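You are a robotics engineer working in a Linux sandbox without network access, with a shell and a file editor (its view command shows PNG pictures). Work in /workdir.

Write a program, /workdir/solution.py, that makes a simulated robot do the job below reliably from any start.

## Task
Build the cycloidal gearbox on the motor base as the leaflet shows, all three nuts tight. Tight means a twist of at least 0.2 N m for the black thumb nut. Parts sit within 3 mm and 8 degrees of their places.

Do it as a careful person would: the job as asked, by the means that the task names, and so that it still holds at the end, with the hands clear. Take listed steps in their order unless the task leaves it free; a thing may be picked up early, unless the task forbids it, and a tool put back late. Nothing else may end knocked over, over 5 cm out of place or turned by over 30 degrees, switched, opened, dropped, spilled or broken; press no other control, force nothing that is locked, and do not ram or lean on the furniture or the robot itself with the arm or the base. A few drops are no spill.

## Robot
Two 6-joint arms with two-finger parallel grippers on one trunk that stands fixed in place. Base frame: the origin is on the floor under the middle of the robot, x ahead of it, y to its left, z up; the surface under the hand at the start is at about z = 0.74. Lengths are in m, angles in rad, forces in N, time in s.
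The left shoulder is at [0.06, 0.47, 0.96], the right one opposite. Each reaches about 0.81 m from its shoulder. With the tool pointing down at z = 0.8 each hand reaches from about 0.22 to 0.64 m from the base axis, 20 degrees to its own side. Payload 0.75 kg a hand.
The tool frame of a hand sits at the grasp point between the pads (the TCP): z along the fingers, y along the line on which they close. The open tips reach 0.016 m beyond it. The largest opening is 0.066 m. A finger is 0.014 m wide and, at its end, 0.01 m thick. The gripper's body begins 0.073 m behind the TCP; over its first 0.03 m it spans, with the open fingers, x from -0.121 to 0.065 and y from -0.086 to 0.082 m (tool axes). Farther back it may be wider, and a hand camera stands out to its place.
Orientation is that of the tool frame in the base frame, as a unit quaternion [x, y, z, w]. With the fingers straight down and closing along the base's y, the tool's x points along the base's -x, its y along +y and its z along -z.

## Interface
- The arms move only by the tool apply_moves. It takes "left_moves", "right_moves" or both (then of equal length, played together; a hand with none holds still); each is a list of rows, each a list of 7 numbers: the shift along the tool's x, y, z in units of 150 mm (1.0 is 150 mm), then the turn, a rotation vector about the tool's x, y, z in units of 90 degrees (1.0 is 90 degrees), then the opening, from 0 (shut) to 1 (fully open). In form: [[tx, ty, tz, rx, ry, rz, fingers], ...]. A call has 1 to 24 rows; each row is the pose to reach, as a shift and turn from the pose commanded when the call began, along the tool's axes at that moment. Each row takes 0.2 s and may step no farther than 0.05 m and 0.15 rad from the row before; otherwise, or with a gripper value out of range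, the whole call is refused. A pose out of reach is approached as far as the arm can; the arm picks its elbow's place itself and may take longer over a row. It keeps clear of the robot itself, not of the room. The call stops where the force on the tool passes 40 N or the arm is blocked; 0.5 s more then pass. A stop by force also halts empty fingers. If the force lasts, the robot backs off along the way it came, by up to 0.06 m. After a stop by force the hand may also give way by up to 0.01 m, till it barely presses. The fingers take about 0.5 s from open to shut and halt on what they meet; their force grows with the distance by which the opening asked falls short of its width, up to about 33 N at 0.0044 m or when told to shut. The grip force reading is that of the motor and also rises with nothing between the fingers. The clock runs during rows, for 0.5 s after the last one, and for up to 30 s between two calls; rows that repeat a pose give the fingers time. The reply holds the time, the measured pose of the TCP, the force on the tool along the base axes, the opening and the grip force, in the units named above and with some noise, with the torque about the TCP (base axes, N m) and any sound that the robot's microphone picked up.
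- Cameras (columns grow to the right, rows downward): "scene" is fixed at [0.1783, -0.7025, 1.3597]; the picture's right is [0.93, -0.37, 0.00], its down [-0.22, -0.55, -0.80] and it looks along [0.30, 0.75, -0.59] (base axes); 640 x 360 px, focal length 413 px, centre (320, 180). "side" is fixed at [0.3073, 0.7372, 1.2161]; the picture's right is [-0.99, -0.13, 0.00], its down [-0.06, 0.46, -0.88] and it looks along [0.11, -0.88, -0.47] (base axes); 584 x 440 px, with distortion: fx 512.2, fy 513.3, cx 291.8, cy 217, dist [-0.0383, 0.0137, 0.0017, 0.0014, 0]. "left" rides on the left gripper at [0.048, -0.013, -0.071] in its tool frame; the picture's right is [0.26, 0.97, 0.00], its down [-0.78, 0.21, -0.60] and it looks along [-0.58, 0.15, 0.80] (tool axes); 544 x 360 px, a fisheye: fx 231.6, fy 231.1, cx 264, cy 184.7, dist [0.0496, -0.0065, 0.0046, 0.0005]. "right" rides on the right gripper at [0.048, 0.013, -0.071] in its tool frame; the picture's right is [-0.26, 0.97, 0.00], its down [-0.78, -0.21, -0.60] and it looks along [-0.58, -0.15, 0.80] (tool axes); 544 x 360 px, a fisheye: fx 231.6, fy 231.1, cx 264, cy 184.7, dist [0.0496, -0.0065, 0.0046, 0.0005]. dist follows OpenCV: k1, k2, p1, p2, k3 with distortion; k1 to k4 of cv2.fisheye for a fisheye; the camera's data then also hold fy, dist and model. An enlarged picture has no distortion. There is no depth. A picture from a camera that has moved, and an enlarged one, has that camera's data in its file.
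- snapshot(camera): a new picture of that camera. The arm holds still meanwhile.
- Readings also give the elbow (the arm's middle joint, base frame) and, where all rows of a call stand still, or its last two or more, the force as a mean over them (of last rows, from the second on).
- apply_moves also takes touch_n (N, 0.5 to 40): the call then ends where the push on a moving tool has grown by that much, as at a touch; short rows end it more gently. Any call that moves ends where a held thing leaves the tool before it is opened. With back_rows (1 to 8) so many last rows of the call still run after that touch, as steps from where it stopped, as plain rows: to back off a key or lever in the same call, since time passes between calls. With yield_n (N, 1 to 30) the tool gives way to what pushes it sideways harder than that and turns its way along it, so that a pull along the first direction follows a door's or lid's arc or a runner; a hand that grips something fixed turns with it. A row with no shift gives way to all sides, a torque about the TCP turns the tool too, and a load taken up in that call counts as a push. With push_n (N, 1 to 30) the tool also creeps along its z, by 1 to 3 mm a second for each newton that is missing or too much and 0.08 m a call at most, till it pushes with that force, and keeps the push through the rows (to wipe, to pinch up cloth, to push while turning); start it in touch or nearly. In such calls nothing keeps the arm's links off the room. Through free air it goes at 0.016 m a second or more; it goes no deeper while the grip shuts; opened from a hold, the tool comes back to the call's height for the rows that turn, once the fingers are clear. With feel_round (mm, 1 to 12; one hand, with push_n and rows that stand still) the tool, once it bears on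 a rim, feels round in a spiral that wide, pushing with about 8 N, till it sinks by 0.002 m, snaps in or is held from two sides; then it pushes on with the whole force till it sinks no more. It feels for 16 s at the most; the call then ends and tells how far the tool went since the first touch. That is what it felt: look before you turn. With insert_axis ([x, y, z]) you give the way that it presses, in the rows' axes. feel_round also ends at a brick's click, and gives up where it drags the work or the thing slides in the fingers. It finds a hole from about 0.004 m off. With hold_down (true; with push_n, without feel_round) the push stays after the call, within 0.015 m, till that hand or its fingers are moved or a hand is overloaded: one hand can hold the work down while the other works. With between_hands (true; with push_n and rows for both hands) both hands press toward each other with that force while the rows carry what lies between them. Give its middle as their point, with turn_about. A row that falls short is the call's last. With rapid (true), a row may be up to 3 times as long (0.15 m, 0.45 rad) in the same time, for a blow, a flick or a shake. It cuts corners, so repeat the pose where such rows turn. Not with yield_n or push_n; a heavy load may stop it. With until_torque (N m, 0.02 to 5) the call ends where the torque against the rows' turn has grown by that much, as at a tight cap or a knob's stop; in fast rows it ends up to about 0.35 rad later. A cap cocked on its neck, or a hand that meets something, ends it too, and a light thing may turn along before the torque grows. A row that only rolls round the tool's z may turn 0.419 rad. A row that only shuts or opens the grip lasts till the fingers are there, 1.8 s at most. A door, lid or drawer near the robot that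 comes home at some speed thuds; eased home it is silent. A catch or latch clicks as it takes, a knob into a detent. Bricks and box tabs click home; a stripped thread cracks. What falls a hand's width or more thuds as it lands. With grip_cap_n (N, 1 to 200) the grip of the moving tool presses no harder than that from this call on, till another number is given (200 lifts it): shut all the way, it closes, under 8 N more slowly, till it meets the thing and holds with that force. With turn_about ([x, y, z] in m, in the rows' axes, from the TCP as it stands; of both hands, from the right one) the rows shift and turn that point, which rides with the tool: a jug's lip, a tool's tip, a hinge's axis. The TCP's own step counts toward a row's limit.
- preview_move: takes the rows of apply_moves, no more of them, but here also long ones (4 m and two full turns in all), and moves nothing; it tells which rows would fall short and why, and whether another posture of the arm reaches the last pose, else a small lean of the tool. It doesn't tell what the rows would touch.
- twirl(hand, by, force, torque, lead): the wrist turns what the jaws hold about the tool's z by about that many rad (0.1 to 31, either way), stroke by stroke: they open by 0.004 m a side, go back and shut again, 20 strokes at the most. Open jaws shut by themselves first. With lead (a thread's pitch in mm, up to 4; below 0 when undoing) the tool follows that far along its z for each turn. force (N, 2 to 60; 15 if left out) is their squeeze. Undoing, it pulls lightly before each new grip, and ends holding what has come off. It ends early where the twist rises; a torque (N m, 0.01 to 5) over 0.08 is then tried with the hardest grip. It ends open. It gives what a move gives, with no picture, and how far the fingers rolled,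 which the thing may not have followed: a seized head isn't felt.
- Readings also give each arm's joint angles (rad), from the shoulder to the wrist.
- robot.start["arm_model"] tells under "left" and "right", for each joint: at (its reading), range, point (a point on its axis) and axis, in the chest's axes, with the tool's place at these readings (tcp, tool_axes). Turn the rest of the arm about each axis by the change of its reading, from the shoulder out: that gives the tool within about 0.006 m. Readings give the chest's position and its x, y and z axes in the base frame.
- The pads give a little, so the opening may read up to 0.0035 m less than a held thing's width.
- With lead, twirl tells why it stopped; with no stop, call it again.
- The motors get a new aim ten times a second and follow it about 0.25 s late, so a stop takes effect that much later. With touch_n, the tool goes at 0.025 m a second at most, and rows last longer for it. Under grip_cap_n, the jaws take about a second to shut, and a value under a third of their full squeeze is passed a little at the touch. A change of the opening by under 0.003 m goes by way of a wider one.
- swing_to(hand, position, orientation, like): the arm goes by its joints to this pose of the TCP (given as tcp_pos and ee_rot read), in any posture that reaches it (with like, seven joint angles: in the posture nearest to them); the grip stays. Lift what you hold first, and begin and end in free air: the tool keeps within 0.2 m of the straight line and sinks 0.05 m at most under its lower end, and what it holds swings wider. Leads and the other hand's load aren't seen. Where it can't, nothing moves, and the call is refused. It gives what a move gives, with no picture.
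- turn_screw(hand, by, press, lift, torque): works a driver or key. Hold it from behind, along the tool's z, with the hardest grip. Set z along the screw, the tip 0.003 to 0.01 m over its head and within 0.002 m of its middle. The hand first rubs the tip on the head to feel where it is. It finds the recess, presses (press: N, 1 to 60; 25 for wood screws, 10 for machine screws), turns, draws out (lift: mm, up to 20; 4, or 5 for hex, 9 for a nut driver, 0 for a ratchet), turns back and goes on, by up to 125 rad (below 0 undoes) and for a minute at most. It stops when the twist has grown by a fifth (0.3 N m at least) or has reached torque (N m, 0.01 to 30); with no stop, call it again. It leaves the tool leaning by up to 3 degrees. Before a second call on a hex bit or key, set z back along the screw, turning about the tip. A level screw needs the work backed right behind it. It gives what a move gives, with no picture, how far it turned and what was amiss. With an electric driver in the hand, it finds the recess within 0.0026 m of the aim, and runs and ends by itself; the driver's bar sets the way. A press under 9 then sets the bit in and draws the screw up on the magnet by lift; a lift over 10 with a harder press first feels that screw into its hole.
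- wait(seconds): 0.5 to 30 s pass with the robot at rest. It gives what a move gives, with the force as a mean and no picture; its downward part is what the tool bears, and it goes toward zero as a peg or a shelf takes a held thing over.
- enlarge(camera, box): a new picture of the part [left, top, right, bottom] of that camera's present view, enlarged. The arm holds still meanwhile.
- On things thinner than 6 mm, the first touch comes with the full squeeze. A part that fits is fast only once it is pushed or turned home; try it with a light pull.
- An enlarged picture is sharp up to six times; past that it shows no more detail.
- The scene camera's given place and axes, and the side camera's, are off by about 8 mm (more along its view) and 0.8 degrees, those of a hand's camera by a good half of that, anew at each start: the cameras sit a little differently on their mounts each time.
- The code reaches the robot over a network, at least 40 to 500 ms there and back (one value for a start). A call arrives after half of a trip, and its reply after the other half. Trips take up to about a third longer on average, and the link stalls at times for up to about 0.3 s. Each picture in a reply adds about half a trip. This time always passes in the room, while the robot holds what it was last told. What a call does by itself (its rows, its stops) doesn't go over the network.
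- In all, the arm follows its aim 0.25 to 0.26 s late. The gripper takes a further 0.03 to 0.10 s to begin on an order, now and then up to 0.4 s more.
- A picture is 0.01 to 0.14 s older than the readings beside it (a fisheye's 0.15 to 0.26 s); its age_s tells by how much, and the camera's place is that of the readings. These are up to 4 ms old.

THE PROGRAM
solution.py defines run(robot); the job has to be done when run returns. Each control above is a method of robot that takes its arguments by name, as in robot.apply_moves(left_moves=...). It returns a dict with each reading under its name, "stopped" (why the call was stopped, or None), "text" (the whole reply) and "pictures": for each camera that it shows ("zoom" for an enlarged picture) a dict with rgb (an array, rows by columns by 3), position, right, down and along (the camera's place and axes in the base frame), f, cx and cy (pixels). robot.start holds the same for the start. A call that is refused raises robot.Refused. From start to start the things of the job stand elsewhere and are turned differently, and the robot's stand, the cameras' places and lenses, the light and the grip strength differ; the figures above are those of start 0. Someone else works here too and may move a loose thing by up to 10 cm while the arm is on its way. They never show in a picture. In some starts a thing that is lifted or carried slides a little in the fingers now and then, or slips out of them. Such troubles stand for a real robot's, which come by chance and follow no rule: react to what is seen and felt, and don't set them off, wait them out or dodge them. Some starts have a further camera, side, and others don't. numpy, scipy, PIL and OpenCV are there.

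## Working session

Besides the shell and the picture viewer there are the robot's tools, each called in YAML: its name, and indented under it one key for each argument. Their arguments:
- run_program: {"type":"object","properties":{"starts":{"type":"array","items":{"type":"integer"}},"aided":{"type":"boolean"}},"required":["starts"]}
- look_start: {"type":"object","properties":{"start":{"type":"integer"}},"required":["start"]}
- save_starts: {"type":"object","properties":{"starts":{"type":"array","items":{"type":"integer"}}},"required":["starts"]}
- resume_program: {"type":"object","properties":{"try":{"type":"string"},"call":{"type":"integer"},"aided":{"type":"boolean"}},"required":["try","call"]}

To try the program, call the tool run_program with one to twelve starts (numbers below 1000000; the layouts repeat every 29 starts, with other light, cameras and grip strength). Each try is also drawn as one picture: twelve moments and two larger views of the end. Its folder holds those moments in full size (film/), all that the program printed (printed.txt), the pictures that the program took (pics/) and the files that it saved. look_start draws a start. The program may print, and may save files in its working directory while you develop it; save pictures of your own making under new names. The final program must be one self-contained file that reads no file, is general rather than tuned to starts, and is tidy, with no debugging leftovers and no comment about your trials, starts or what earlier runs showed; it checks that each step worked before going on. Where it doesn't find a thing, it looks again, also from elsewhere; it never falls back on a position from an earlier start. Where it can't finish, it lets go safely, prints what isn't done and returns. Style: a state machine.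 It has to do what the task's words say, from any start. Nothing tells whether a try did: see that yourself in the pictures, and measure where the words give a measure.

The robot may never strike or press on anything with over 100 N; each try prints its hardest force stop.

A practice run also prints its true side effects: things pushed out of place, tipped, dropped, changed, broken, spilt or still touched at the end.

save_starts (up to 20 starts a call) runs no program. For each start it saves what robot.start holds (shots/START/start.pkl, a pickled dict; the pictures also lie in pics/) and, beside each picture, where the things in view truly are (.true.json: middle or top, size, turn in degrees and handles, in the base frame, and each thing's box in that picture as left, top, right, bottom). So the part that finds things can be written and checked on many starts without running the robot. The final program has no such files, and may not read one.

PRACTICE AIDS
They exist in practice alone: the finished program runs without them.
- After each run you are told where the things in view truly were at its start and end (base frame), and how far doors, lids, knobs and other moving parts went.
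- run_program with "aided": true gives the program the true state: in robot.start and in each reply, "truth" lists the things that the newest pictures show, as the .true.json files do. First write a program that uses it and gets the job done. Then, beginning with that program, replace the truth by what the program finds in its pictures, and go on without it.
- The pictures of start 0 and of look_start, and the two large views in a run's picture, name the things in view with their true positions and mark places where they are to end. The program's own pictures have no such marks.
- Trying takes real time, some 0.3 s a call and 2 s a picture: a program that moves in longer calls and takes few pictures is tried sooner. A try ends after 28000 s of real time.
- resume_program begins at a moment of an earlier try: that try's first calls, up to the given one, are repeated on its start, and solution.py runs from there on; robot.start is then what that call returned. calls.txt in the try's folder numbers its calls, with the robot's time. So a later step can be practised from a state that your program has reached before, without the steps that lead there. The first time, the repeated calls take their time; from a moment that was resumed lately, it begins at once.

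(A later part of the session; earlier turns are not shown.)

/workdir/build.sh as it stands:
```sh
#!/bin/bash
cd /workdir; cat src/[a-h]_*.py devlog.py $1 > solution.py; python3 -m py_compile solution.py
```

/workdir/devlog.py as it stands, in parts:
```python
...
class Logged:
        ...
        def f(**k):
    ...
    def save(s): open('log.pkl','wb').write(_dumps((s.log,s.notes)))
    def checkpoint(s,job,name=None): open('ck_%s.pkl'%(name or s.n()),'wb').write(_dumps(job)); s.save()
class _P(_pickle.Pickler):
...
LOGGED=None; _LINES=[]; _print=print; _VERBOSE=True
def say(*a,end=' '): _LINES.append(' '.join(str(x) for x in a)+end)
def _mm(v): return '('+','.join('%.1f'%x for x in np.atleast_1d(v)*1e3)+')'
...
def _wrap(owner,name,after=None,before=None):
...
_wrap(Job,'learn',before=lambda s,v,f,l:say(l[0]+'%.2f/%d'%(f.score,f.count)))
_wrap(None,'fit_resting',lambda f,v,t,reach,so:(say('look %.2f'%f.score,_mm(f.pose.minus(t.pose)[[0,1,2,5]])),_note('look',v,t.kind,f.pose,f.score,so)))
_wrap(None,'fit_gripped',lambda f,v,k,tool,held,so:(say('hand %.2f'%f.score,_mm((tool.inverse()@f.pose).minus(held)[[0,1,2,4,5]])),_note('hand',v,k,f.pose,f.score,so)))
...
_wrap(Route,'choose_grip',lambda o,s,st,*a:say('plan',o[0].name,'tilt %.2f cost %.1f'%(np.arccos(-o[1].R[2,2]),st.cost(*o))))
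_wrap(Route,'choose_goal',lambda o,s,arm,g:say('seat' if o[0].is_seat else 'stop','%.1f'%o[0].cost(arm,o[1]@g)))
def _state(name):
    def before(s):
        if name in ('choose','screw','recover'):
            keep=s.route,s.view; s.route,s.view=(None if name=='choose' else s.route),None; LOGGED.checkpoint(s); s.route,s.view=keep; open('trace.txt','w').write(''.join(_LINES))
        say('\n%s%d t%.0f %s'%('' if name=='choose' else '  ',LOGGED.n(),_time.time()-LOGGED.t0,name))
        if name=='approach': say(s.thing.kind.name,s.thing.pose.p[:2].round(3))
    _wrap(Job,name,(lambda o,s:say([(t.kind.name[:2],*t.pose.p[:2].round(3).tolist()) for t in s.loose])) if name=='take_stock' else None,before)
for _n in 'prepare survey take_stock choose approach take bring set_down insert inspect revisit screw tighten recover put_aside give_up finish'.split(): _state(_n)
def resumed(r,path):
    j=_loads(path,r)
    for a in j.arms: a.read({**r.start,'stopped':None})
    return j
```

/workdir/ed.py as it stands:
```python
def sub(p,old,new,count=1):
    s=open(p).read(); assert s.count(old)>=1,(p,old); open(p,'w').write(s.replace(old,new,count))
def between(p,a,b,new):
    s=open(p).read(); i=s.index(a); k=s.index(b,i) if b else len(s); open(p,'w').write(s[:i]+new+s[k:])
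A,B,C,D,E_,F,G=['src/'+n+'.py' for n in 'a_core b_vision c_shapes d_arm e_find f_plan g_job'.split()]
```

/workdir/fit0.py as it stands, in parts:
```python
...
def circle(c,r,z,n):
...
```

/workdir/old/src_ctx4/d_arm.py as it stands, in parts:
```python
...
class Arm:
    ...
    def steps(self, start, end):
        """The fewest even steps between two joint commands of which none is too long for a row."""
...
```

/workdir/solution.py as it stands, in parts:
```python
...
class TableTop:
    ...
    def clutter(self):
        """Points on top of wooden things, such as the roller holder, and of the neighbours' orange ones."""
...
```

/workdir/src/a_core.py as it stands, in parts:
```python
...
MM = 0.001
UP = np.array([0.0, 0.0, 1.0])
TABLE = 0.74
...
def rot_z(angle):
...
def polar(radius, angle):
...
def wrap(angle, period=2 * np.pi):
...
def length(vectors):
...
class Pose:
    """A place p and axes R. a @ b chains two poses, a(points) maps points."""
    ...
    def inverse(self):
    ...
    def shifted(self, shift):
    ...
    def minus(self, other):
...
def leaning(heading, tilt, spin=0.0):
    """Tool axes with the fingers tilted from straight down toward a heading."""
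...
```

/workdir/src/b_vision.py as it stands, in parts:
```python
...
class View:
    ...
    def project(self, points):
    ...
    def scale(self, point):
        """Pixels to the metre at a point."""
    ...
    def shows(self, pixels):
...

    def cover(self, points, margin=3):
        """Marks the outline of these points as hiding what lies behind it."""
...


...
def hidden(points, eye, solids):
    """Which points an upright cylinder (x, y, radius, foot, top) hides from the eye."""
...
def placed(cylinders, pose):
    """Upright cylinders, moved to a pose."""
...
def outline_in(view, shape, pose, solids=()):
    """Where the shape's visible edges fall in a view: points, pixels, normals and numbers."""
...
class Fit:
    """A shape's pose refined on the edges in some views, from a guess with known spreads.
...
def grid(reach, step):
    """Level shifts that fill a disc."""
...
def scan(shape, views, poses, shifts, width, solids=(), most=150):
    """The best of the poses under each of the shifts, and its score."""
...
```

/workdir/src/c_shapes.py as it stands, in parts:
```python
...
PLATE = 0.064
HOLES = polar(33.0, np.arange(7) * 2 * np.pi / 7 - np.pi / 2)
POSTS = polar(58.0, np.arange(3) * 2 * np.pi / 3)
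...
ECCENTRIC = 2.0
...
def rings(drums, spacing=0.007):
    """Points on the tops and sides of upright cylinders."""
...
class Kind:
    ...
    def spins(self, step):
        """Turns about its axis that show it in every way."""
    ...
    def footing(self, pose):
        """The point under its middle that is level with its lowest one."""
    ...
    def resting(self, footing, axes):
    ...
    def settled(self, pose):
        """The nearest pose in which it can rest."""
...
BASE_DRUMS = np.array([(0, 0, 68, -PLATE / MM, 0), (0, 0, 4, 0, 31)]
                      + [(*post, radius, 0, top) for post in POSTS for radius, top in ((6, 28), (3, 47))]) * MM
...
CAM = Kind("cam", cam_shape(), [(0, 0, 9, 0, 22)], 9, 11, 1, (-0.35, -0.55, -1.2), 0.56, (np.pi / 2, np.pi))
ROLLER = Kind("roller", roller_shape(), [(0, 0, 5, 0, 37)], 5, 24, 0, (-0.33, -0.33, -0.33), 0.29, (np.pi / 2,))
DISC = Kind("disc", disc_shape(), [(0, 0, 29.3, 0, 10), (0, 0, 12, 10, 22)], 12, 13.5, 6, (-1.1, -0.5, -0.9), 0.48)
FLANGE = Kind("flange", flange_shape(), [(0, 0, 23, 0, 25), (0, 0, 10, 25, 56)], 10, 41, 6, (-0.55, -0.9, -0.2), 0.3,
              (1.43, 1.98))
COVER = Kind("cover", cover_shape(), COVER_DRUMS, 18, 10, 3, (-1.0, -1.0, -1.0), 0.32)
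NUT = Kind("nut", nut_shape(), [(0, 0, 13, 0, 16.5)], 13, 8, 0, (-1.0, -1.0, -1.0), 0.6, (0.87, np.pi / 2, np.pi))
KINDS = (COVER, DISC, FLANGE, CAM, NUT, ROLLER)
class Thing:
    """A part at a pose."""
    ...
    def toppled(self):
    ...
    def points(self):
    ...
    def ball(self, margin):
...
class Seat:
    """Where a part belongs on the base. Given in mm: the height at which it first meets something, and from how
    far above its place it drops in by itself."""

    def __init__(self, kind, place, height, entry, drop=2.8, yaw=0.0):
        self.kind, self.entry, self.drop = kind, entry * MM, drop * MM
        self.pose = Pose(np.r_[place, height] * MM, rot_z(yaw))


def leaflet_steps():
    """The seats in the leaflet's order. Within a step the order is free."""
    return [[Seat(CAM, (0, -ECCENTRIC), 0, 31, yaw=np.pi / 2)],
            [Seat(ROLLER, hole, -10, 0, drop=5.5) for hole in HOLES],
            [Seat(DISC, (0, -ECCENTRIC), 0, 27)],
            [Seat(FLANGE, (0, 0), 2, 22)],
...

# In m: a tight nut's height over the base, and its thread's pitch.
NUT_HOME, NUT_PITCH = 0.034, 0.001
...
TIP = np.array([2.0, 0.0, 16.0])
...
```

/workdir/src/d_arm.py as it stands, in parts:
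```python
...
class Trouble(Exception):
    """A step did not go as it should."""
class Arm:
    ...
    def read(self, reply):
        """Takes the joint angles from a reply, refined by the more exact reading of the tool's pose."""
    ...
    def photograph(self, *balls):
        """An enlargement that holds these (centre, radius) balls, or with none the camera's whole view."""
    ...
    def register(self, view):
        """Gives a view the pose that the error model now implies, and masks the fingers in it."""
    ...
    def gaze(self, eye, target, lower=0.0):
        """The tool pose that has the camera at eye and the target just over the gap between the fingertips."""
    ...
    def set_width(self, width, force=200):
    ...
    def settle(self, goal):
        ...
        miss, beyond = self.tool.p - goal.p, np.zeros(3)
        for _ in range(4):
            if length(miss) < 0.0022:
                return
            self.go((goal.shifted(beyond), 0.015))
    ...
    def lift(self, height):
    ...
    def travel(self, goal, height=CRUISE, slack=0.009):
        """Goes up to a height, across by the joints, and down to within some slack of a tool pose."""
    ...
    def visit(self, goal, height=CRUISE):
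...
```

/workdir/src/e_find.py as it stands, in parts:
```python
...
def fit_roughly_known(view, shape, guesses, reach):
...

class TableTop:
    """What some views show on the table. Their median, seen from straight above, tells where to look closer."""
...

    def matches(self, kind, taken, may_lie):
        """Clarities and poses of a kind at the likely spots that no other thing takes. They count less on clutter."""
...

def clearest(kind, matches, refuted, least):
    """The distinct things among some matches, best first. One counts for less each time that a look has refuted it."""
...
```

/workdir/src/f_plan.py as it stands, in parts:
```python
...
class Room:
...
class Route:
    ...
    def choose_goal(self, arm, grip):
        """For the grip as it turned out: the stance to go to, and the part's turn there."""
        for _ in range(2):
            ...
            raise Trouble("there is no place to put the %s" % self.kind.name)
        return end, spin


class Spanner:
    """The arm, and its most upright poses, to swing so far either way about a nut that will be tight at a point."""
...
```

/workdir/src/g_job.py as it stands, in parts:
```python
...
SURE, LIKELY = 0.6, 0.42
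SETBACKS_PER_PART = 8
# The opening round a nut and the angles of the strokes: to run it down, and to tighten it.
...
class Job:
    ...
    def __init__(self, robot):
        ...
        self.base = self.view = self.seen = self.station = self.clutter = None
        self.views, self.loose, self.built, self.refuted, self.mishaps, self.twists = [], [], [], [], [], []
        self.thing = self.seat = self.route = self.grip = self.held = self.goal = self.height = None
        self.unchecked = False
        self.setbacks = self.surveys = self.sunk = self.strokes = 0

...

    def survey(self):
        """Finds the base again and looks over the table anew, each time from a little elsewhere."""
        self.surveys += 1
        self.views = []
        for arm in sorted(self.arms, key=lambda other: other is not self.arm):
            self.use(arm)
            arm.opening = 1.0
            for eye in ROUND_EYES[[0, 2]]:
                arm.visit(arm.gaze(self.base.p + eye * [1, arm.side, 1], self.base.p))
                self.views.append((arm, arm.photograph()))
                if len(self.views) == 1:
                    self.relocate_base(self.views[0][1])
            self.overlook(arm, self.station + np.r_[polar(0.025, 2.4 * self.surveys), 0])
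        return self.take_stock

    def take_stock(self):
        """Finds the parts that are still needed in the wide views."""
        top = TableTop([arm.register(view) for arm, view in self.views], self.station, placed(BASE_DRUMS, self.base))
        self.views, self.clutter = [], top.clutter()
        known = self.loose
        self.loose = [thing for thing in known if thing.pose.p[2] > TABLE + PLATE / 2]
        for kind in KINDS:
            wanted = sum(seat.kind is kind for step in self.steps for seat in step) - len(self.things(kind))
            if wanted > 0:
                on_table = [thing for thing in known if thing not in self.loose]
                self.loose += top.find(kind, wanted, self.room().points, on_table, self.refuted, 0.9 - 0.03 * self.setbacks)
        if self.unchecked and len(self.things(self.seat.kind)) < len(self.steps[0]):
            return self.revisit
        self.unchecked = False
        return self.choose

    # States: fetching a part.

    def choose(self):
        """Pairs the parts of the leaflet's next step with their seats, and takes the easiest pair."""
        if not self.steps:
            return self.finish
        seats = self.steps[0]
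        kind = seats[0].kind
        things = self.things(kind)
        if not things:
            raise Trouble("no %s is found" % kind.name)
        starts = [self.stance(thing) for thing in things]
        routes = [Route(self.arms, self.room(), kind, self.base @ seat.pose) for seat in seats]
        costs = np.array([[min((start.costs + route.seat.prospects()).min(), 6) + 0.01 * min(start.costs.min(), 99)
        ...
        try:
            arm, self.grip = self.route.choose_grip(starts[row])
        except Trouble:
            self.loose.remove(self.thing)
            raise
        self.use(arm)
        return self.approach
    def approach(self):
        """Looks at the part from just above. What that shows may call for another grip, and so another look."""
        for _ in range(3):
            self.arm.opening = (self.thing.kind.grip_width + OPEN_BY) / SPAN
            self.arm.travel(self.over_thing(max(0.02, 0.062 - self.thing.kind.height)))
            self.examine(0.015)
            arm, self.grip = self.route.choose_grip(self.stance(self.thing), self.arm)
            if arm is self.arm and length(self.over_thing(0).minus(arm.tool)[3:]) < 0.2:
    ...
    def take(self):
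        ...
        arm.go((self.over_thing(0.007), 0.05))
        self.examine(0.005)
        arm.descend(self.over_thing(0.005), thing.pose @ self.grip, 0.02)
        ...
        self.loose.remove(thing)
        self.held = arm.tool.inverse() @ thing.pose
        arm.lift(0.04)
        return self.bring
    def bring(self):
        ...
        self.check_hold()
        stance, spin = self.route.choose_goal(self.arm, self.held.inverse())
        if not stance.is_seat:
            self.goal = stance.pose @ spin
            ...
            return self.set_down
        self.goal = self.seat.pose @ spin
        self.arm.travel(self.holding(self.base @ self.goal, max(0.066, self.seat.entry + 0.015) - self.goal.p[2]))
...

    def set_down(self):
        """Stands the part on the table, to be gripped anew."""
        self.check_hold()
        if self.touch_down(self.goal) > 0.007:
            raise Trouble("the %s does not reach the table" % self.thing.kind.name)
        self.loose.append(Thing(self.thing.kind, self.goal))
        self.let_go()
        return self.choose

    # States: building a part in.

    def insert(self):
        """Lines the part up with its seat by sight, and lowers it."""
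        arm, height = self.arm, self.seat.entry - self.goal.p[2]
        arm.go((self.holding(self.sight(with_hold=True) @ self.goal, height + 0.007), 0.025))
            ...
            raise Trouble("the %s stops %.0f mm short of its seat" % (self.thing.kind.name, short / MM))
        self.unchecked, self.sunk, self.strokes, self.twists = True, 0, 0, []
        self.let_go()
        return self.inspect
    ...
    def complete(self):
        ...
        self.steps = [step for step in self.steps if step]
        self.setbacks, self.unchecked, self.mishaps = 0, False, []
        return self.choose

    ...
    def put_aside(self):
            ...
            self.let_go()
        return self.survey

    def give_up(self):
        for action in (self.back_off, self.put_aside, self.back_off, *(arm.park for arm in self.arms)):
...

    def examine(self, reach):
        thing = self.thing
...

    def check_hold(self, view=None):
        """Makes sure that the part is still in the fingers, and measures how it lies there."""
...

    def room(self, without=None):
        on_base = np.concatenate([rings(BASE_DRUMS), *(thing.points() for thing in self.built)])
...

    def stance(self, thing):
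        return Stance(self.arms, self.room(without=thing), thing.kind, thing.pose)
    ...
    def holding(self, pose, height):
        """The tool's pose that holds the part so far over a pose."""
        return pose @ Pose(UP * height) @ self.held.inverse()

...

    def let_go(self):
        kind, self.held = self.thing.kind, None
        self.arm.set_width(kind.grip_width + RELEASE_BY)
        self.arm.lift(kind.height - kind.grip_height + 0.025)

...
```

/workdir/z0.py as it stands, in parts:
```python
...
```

```bash
cd /workdir; python3 - <<'E'
from ed import *
# ---- finding
between(E_,'    def matches(self','def clearest','''    def matches(self, kind, taken, spots, match):
        """Clarities and poses of a kind at spots that no other thing takes. A small part counts for less on clutter."""
        for spot in [spot for spot in spots if length(taken[:, :2] - spot[:2]).min() > 0.008][:4 + int(0.18 / kind.radius)]:
            views = [view for view in self.views
                     if view.shows(view.project(spot[None]))[0] and not hidden(spot[None], view.pose.p, self.solids)[0]]
            views = sorted(views, key=lambda view: length(view.pose.p - spot))[:6]
            if views:
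                clarity, pose = match(views, kind, np.r_[spot[:2], TABLE], 0.005 + kind.height / 5, self.solids)
                cluttered = length(self.clutter[:, :2] - kind.middle(pose)[:2]).min(initial=1) < 0.008 + 0.007 * pose.lean
                yield clarity * (0.75 if cluttered and kind.radius < 0.02 else 1), pose

    def standing(self, kind, taken):
        return list(self.matches(kind, taken, self.tinted_spots(kind), match_upright))

    def lying(self, kind, taken):
        return list(self.matches(kind, taken, self.busy_spots(kind), match_toppled)) if kind.rests else []


''')
sub(E_,'class TableTop:','''def find_on_gearbox(views, seats, base, solids):
    """The best fit, in close views, of a part that may have fallen onto the gearbox or into one of its seats."""
    kind, fits = seats[0].kind, []
    matches = [match(views, kind, footing, 0.011, solids) for footing in base(grid(0.062, 0.015) + UP * seats[0].floor)
               for match in (match_upright, match_toppled)[:2 if kind.rests else 1]]
    poses = [pose for _, pose in sorted(matches, key=lambda found: -found[0])[:5]]
    for seat in seats:
        rises = np.arange(-0.006, seat.entry - seat.pose.p[2] + 0.003, 0.001)[:, None] * UP
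        poses.append(scan(kind.shape, views, [base @ seat.pose @ spin for spin in kind.spins(0.1)], rises, 0.001, solids)[0])
    for pose in poses:
        prior = prior_along(pose.R, [0.003, 0.003, 0.003, 0.1, 0.1, 0.1 if kind.symmetry else 0.001])
        fits.append(Fit(kind.shape, views, pose, prior, (1.5, 1, 0.6, 0.3), solids))
    return max(fits, key=lambda fit: fit.score * fit.count / (fit.count + 50))


class TableTop:''')
sub(B,'''    def cover(self, points, margin=3):''','''    def discount(self, shape, pose):
        """Marks the edges of a known shape, so that they count for nothing else."""
        for pixel in outline_in(self, shape, pose)[1]:
            cv2.circle(self.covered, np.round(pixel).astype(int).tolist(), int(0.0009 * self.scale(pose.p)) + 1, 255, -1)

    def cover(self, points, margin=3):''')
sub(C,'''    """Where a part belongs on the base. Given in mm: the height at which it first meets something, and from how
    far above its place it drops in by itself."""

    def __init__(self, kind, place, height, entry, drop=2.8, yaw=0.0):
        self.kind, self.entry, self.drop = kind, entry * MM, drop * MM
''','''    """Where a part belongs on the base. Given in mm: the height at which it first meets something, the one on which
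    it lands beside its seat, and from how far above its place it drops in by itself."""

    def __init__(self, kind, place, height, entry, floor, drop=2.8, yaw=0.0):
        self.kind, self.entry, self.floor, self.drop = kind, entry * MM, floor * MM, drop * MM
''')
between(C,"    return [[Seat(CAM","# In m: a tight",'''    return [[Seat(CAM, (0, -ECCENTRIC), 0, 31, 0, yaw=np.pi / 2)],
            [Seat(ROLLER, hole, -10, 0, 0, drop=5.5) for hole in HOLES],
            [Seat(DISC, (0, -ECCENTRIC), 0, 27, 27)],
            [Seat(FLANGE, (0, 0), 2, 22, 10)],
            [Seat(COVER, (0, 0), 28, 58, 47)],
            [Seat(NUT, post, 40, 47, 34) for post in POSTS]]


''')
sub(C,'''        self.pose = Pose(np.r_[place, height] * MM, rot_z(yaw))
''','''        self.pose = Pose(np.r_[place, height] * MM, rot_z(yaw))

    def holds(self, pose):
        """Whether a part at this pose, in the base's axes, is in the seat."""
        off = self.pose.inverse() @ pose
        askew = abs(wrap(off.yaw, 2 * np.pi / self.kind.symmetry)) if self.kind.symmetry else 0
        return length(off.p[:2]) < 0.002 and off.p[2] < self.drop and max(off.lean, askew) < 0.14
''')
# ---- arm
sub(D,'''        for _ in range(4):
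            if length(miss) < 0.0022:
                return''','''        for tolerance in (0.0022, 0.0028, 0.0033, 0.0038):
            if length(miss) < tolerance:
                return''')
# ---- plan
sub(F,'''        """For the grip as it turned out: the stance to go to, and the part's turn there."""''','''        """For the grip as it turned out: the part's turn on its seat, or None and its pose at a stop."""''')
sub(F,"        return end, spin\n","        return (spin, None) if end.is_seat else (None, end.pose @ spin)\n")
sub(F,'''class Spanner:''','''class Righting:
    """Carries a toppled part to a free place and stands it up, or lays it down there in a way that helps toward that."""

    def __init__(self, arms, room, kind):
        self.arms, self.room, self.kind = arms, room, kind
        self.hand, self.places = Hand(kind.grip_width + OPEN_BY), room.free_places(kind.radius)[:5]
        # The leans to let go at, with their costs. All but a roller rock upright from a slight one.
        self.leans = [(0, 0), *[(0.2, 2)] * (kind is not ROLLER), *((lean, 6 + 3 * lean) for lean in kind.rests)]

    def cost(self, arm, tool):
        strain = arm.strain(tool) + 0.3 * arm.strain(tool.shifted(UP * 0.07))
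        if strain == np.inf:
            return strain
        return strain + self.hand.crowding(self.room, tool) + self.room.doubt(tool) + 2 * (1 + tool.R[2, 2])

    def reach_for(self, pose, heading, tilt):
        """The tool's pose with the fingertips as far past the part's axis as what it lies on allows."""
        axes, middle = leaning(heading, tilt), pose(UP * (self.kind.grip_height + 0.0035))
        room_below = middle[2] - self.kind.footing(pose)[2] - 0.001 - 0.005 * abs(np.sin(tilt))
        return Pose(middle + axes @ (UP * min(room_below / np.cos(tilt), 0.004) - TIP * MM), axes)

    def choose_grip(self, start, arm_there=None):
        pose, ways, onward = start.pose, [], {}
        headings = HEADINGS if abs(pose.R[2, 2]) > 0.99 else (pose.bearing, pose.bearing + np.pi)
        for arm, heading, tilt in itertools.product(self.arms, headings, np.arange(-7, 10) / 10):
            tool = self.reach_for(pose, heading, tilt)
            change = 0.3 * length(tool.minus(arm.tool)[3:]) if arm is arm_there else 1.0
            ways.append((self.cost(arm, tool) + change * bool(arm_there), arm, pose.inverse() @ tool))
        best = (60, None, None)
        for cost, arm, grip in sorted(ways, key=lambda way: way[0]):
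            if cost < best[0]:
                slant = (arm, *grip.R[2].round(2))
                onward[slant] = onward.get(slant) or self.put_down(arm, grip)[0]
                best = min(best, (cost + onward[slant], arm, grip), key=lambda way: way[0])
        if best[1] is None:
            raise Trouble("there is no room to grip the fallen %s" % self.kind.name)
        return best[1:]

    def put_down(self, arm, grip):
        """The least cost of putting the part down with this grip, and its pose then."""
        best, upright = (np.inf, None), np.arctan2(-grip.R[2, 0], -grip.R[2, 2])
        for lean, cost in self.leans:
            for tilt, place, heading in itertools.product(wrap(upright + np.unique([-lean, lean])), self.places, HEADINGS[::2]):
                if abs(tilt) < 1.15 and cost < best[0]:
                    goal = self.kind.resting(place, leaning(heading, tilt) @ grip.R.T)
                    awkward = np.sin(lean) * (1 + np.cos(goal.bearing - arm.heading(place)))
                    best = min(best, (cost + awkward + self.cost(arm, goal @ grip), goal), key=lambda way: way[0])
        return best

    def choose_goal(self, arm, grip):
        cost, goal = self.put_down(arm, grip)
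        if cost > 200:
            raise Trouble("there is no place to put the %s" % self.kind.name)
        return None, goal


class Spanner:''')
# ---- job
sub(G,"SETBACKS_PER_PART = 8","SETBACKS_PER_PART, STOPS_PER_PART = 12, 10")
sub(G,'''        self.views, self.loose, self.built, self.refuted, self.mishaps, self.twists = [], [], [], [], [], []
''','''        self.views, self.close_ups, self.loose, self.built = [], [], [], []
        self.refuted, self.mishaps, self.twists = [], [], []
''')
sub(G,"self.setbacks = self.surveys = self.sunk","self.setbacks = self.stops = self.surveys = self.sunk")
between(G,"    def survey(self):","    # States: fetching a part.",'''    def survey(self):
        """Finds the base again and looks over it and the table anew, each time from a little elsewhere."""
        self.surveys += 1
        self.views, self.close_ups = [], []
        for arm in sorted(self.arms, key=lambda other: other is not self.arm):
            self.use(arm)
            arm.opening = 1.0
            for eye in ROUND_EYES[[0, 2]]:
                arm.visit(arm.gaze(self.base.p + eye * [1, arm.side, 1], self.base.p))
                self.views.append((arm, arm.photograph()))
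                if len(self.views) == 1:
                    self.relocate_base(self.views[0][1])
                self.take_close_up()
            self.overlook(arm, self.station + np.r_[polar(0.025, 2.4 * self.surveys), 0])
        missing = self.steps and len(self.things(self.steps[0][0].kind)) < len(self.steps[0])
        return self.search_gearbox if missing else self.take_stock

    def search_gearbox(self):
        """Looks whether the missing part has come to rest on the gearbox, perhaps in a seat."""
        seats = self.steps[0]
        fit = find_on_gearbox(self.close_ups, seats, self.base, placed(self.gearbox.solids, self.base))
        found = clearest(seats[0].kind, [(fit.score, fit.pose)], self.refuted, SURE)
        if not found:
            return self.take_stock
        for seat in seats:
            if seat.holds(self.base.inverse() @ fit.pose):
                self.seat, self.goal, self.unchecked = seat, seat.pose, True
                return self.revisit
        self.loose.append(Thing(seats[0].kind, seats[0].kind.settled(fit.pose)))
        return self.take_stock

    def take_stock(self):
        """Finds the parts that are still needed in the wide views. One that has caused a setback may have toppled."""
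        top = TableTop([arm.register(view) for arm, view in self.views], self.station, placed(BASE_DRUMS, self.base))
        self.clutter = top.clutter
        for kind in KINDS:
            known = [thing for thing in self.things(kind) if thing.pose.p[2] < TABLE + PLATE / 2]
            before, self.loose = self.occupied(), [thing for thing in self.loose if thing not in known]
            wanted = sum(seat.kind is kind for step in self.steps for seat in step) - len(self.things(kind))
            if wanted > 0:
                sought = self.setbacks > 0 and kind is self.steps[0][0].kind
                matches = [(1.0, thing.pose) for thing in known] + top.standing(kind, self.occupied())
                matches += top.lying(kind, before) if sought else []
                self.loose += clearest(kind, matches, self.refuted, 0.7 if sought else 0.9)[:wanted]
        if self.unchecked and len(self.things(self.seat.kind)) < len(self.steps[0]):
            return self.revisit
        self.unchecked = False
        return self.choose

''')
sub(G,'''        """Pairs the parts of the leaflet's next step with their seats, and takes the easiest pair."""''','''        """Pairs the parts of the leaflet's next step with their seats, and takes the easiest pair. Strays go first."""''')
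sub(G,'''        starts = [self.stance(thing) for thing in things]
''','''        things = [thing for thing in things if thing.toppled or thing.pose.p[2] > TABLE + PLATE / 2] or things
        starts = [self.stance(thing) for thing in things]
''')
sub(G,"arm, self.grip = self.route.choose_grip(starts[row])","arm, self.grip = self.planner().choose_grip(starts[row])")
sub(G,'''            self.loose.remove(self.thing)
            raise
''','''            self.refute()
            raise
''')
sub(G,'''        for _ in range(3):
            self.arm.opening''','''        for _ in range(4):
            self.arm.opening''')
sub(G,"self.examine(0.015)","self.examine(0.015, fit_fallen if self.surveys else fit_resting)")
sub(G,"self.examine(0.005)","self.examine(0.005, fit_resting)")
sub(G,"arm, self.grip = self.route.choose_grip(self.stance(self.thing), self.arm)","arm, self.grip = self.planner().choose_grip(self.stance(self.thing), self.arm)")
sub(G,'''        self.held = arm.tool.inverse() @ thing.pose
''','''        self.held, self.sunk, self.strokes = arm.tool.inverse() @ thing.pose, 0, 0
''')
between(G,"        stance, spin = self.route.choose_goal(self.arm, self.held.inverse())\n        if not stance","        self.goal = self.seat.pose @ spin",'''        spin, self.goal = self.planner().choose_goal(self.arm, self.held.inverse())
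        if spin is None:
            self.arm.travel(self.holding(self.goal, 0.06))
            return self.set_down
''')
between(G,"    def set_down(self):","    # States: building",'''    def set_down(self):
        """Puts the part on the table, to be gripped anew."""
        kind = self.thing.kind
        self.check_hold()
        if self.touch_down(self.goal) > 0.007:
            raise Trouble("the %s does not reach the table" % kind.name)
        self.loose.append(Thing(kind, kind.settled(self.goal)))
        self.let_go(OPEN_BY)
        self.stops += 1
        if self.stops > STOPS_PER_PART:
            raise Trouble("no grip on the %s serves" % kind.name)
        return self.choose

''')
sub(G,'''        self.unchecked, self.sunk, self.strokes, self.twists = True, 0, 0, []
        self.let_go()''','''        self.unchecked = True
        self.let_go(RELEASE_BY)''')
sub(G,"        self.setbacks, self.unchecked, self.mishaps = 0, False, []\n","        self.setbacks, self.stops, self.unchecked, self.mishaps, self.twists = 0, 0, False, [], []\n")
between(G,"            stance, spin = self.route.choose_goal(self.arm, self.held.inverse())\n            self.arm.travel(self.holding(stance","        return self.survey\n\n    def give_up",'''            goal = self.planner().choose_goal(self.arm, self.held.inverse())[1]
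            self.arm.travel(self.holding(goal, 0.06))
            self.touch_down(goal)
            self.let_go(OPEN_BY)
''')
between(G,"    def examine(self","    def check_hold",'''    def take_close_up(self):
        """Keeps a view of the gearbox, placed by the gearbox itself, in which only the edges of other things count."""
        view = self.arm.photograph((self.base.p + UP * 0.015, 0.08))
        fit = fit_roughly_known(view, self.gearbox, [self.base], 0.012)
        if fit.score > LIKELY:
            view.pose = self.base @ fit.pose.inverse() @ view.pose
        view.discount(self.gearbox, self.base)
        self.close_ups.append(view)

    def examine(self, reach, fitter):
        thing = self.thing
        fit = fitter(self.arm.photograph(thing.ball(reach)), thing, reach, placed(self.gearbox.solids, self.base))
        if fit.score < 0.4 + thing.kind.clarity / 2:
            self.refute()
            raise Trouble("the %s is not where it was seen" % thing.kind.name)
        thing.pose = thing.kind.settled(fit.pose)

    def refute(self):
        self.loose.remove(self.thing)
        self.refuted.append(self.thing)

''')
between(G,"    def room(self","    def stance(",'''    def occupied(self, without=None):
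        """Points all over the gearbox and the loose parts."""
        on_base = np.concatenate([rings(BASE_DRUMS), *(thing.points() for thing in self.built)])
        return np.concatenate([self.base(on_base), *(thing.points() for thing in self.loose if thing is not without)])

    def room(self, without=None):
        return Room(self.station, np.r_[self.occupied(without), self.clutter], self.mishaps)

    def planner(self):
        return Righting(self.arms, self.room(without=self.thing), self.thing.kind) if self.thing.toppled else self.route

''')
sub(G,"        return pose @ Pose(UP * height) @ self.held.inverse()","        return pose.shifted(height * (pose.R[:, 2] if pose.lean < 0.1 else UP)) @ self.held.inverse()")
sub(G,'''    def let_go(self):
        kind, self.held = self.thing.kind, None
        self.arm.set_width(kind.grip_width + RELEASE_BY)
        self.arm.lift(kind.height - kind.grip_height + 0.025)''','''    def let_go(self, play):
        kind, self.held = self.thing.kind, None
        self.arm.set_width(kind.grip_width + play)
        self.arm.lift(kind.height - kind.grip_height + 0.025)''')
s=open('devlog.py').read()
s=s.replace("""say('seat' if o[0].is_seat else 'stop','%.1f'%o[0].cost(arm,o[1]@g)))""","""say('seat %.1f'%s.seat.cost(arm,o[0]@g) if o[0] else 'stop'))
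_wrap(Righting,'choose_grip',lambda o,s,st,*a:say('rplan',o[0].name,'tilt %.2f cost %.1f'%(np.arccos(-(st.pose@o[1]).R[2,2])*np.sign(-(st.pose@o[1]).R[2,0]),s.cost(o[0],st.pose@o[1]))))
_wrap(Righting,'choose_goal',lambda o,s,arm,g:say('rput lean %.2f'%o[1].lean,o[1].p.round(3),'tilt %.2f cost %.1f'%(np.arccos(-(o[1]@g).R[2,2])*np.sign(-(o[1]@g).R[2,0]),s.cost(arm,o[1]@g))))
_wrap(None,'find_on_gearbox',lambda f,V,seats,base,so:say('ongear %.2f/%d'%(f.score,f.count),_mm((base.inverse()@f.pose).p),'lean %.2f'%f.pose.lean))""")
s=s.replace("(say('look %.2f'%f.score,","(say('look %.2f'%f.score+(' L%.2f'%f.pose.lean if f.pose.lean>.3 else ''),")
s=s.replace("prepare survey take_stock","prepare survey search_gearbox take_stock")
s=s.replace("keep=s.route,s.view; s.route,s.view=(None if name=='choose' else s.route),None; LOGGED.checkpoint(s); s.route,s.view=keep;","keep=s.route,s.view,s.views,s.close_ups; s.route,s.view,s.views,s.close_ups=(None if name=='choose' else s.route),None,[],[]; LOGGED.checkpoint(s); s.route,s.view,s.views,s.close_ups=keep;")
s=s.replace("(t.kind.name[:2],*t.pose.p[:2].round(3).tolist())","(t.kind.name[:2]+('L' if t.toppled else ''),*t.pose.p[:2].round(3).tolist())")
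s=s.replace("""    for a in j.arms: a.read({**r.start,'stopped':None})
""","""    for a in j.arms: a.read({**r.start,'stopped':None})
    j.stops=getattr(j,'stops',0); j.close_ups=[]
    new=leaflet_steps()
    for st in j.steps:
        for s in st: s.floor=[x for x in new if x[0].kind is s.kind][0][0].floor
""")
s+='''
def go_on(j,state):
    j.prepare=lambda:state
    Job.run(j)
'''
s=s.replace("def checkpoint(s,job,name=None): open","def checkpoint(s,job,name=None): job.__dict__.pop('prepare',None); open")
open('devlog.py','w').write(s)
E
./build.sh z0.py; grep -n "twists" src/g_job.py; cat m6lib.py | head -60
```

```text
32:        self.refuted, self.mishaps, self.twists = [], [], []
246:        arm, sink, highest = self.arm, SHORT_STROKE / (2 * np.pi) * NUT_PITCH, max(self.twists, default=0)
247:        strain = np.clip(np.subtract(self.twists, BEARING), 0, 0.08).sum()
261:            rows = (4 if max(self.twists, default=0) > BEARING else 1) * READINGS // stages
263:            self.twists.append(arm.twist())
274:        self.setbacks, self.stops, self.unchecked, self.mishaps, self.twists = 0, 0, False, [], []
282:        self.twists = []
from m1 import *
j0=loads('runs/031_start2/ck_61.pkl'); arms=j0.arms
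for a in arms: a.errors=a.errors*0
def layout(s):
    tr=truth(s); b=[t for t in tr if t['name']=='motor base']
    if not b: b=[dict(centre={1:(.455,-.17),6:(.455,.03),17:(.405,.03),19:(.505,-.07)}[s],yaw=-90)]
    base=standing(b[0]['centre'],np.radians(b[0]['yaw']+90)); things=[]
    for t in tr:
        if t['name'] in KN: things.append(Thing(KN[t['name']],Pose([*t['centre'][:2],TABLE],rot_z(np.radians(t['yaw']+180)))))
    h=([t['centre'] for t in tr if t['name']=='roller holder']+[base.p+[-.115,.19,0]])[0]
    wood=np.array([[h[0]+x,h[1]+y,TABLE+0.018] for x in np.arange(-.036,.037,.006) for y in np.arange(-.07,.071,.006)])
    return base,things,wood
```

```bash
cd /workdir && ls && wc -l src/*.py && cat build.sh && ls runs | tail -20
```

```text
D5.pkl
P9.pkl
__pycache__
b1.py
build.sh
cal0.pkl
cal8.pkl
dev.py
devlog.py
ed.py
fit0.py
fr.pkl
fr.py
g1.py
g2.py
g3.py
g4.py
g5.py
g6.py
g7.py
h1.py
h2.py
h3.py
h4.py
h5.py
h6.py
h7.py
h8.py
h9.py
k1.py
k2.py
k3.py
kin.py
lay.py
m1.py
m2.py
m3.py
m4.py
m5.py
m5b.py
m6.py
m6lib.py
m7.py
m8.py
m9.py
mont.py
n1.py
old
past.py
pics
ps5.pkl
q1.py
q2.py
q3.py
q4.py
q5.py
q6.py
q7.py
q8.py
r1.py
r2.py
r3.py
r4.py
r5.py
r6.py
r7.py
r8.py
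r9.py
runs
s1.py
s2.py
s3.py
s4.py
s5.py
shots
show.py
solution.py
src
start0
sv.py
t2.py
t3.py
tr.py
u1.py
u2.py
u3.py
u4.py
u5.py
u6.py
u7.py
u8.py
u9.py
v1.py
v2.py
v3.py
v4.py
vis0.py
w0.py
w1.py
w2.py
w3.py
w4.py
x1.py
x2.py
x3.py
x3a.py
xlib2.py
y1.py
y2.py
z0.py
z1.py
z2.py
z3.py
z4.py
z5.py
z6.py
  153 src/a_core.py
  270 src/b_vision.py
  240 src/c_shapes.py
  330 src/d_arm.py
  237 src/e_find.py
  246 src/f_plan.py
  517 src/g_job.py
 1993 total
#!/bin/bash
cd /workdir; cat src/[a-h]_*.py devlog.py $1 > solution.py; python3 -m py_compile solution.py
038_start4
038_start6
038_start8
039_start1
040_start14
040_start15
040_start19
040_start2
041_start17
041_start3
041_start43
041_start48
042_start20
042_start21
042_start22
042_start23
043_start0
043_start1
043_start2
043_start3
```

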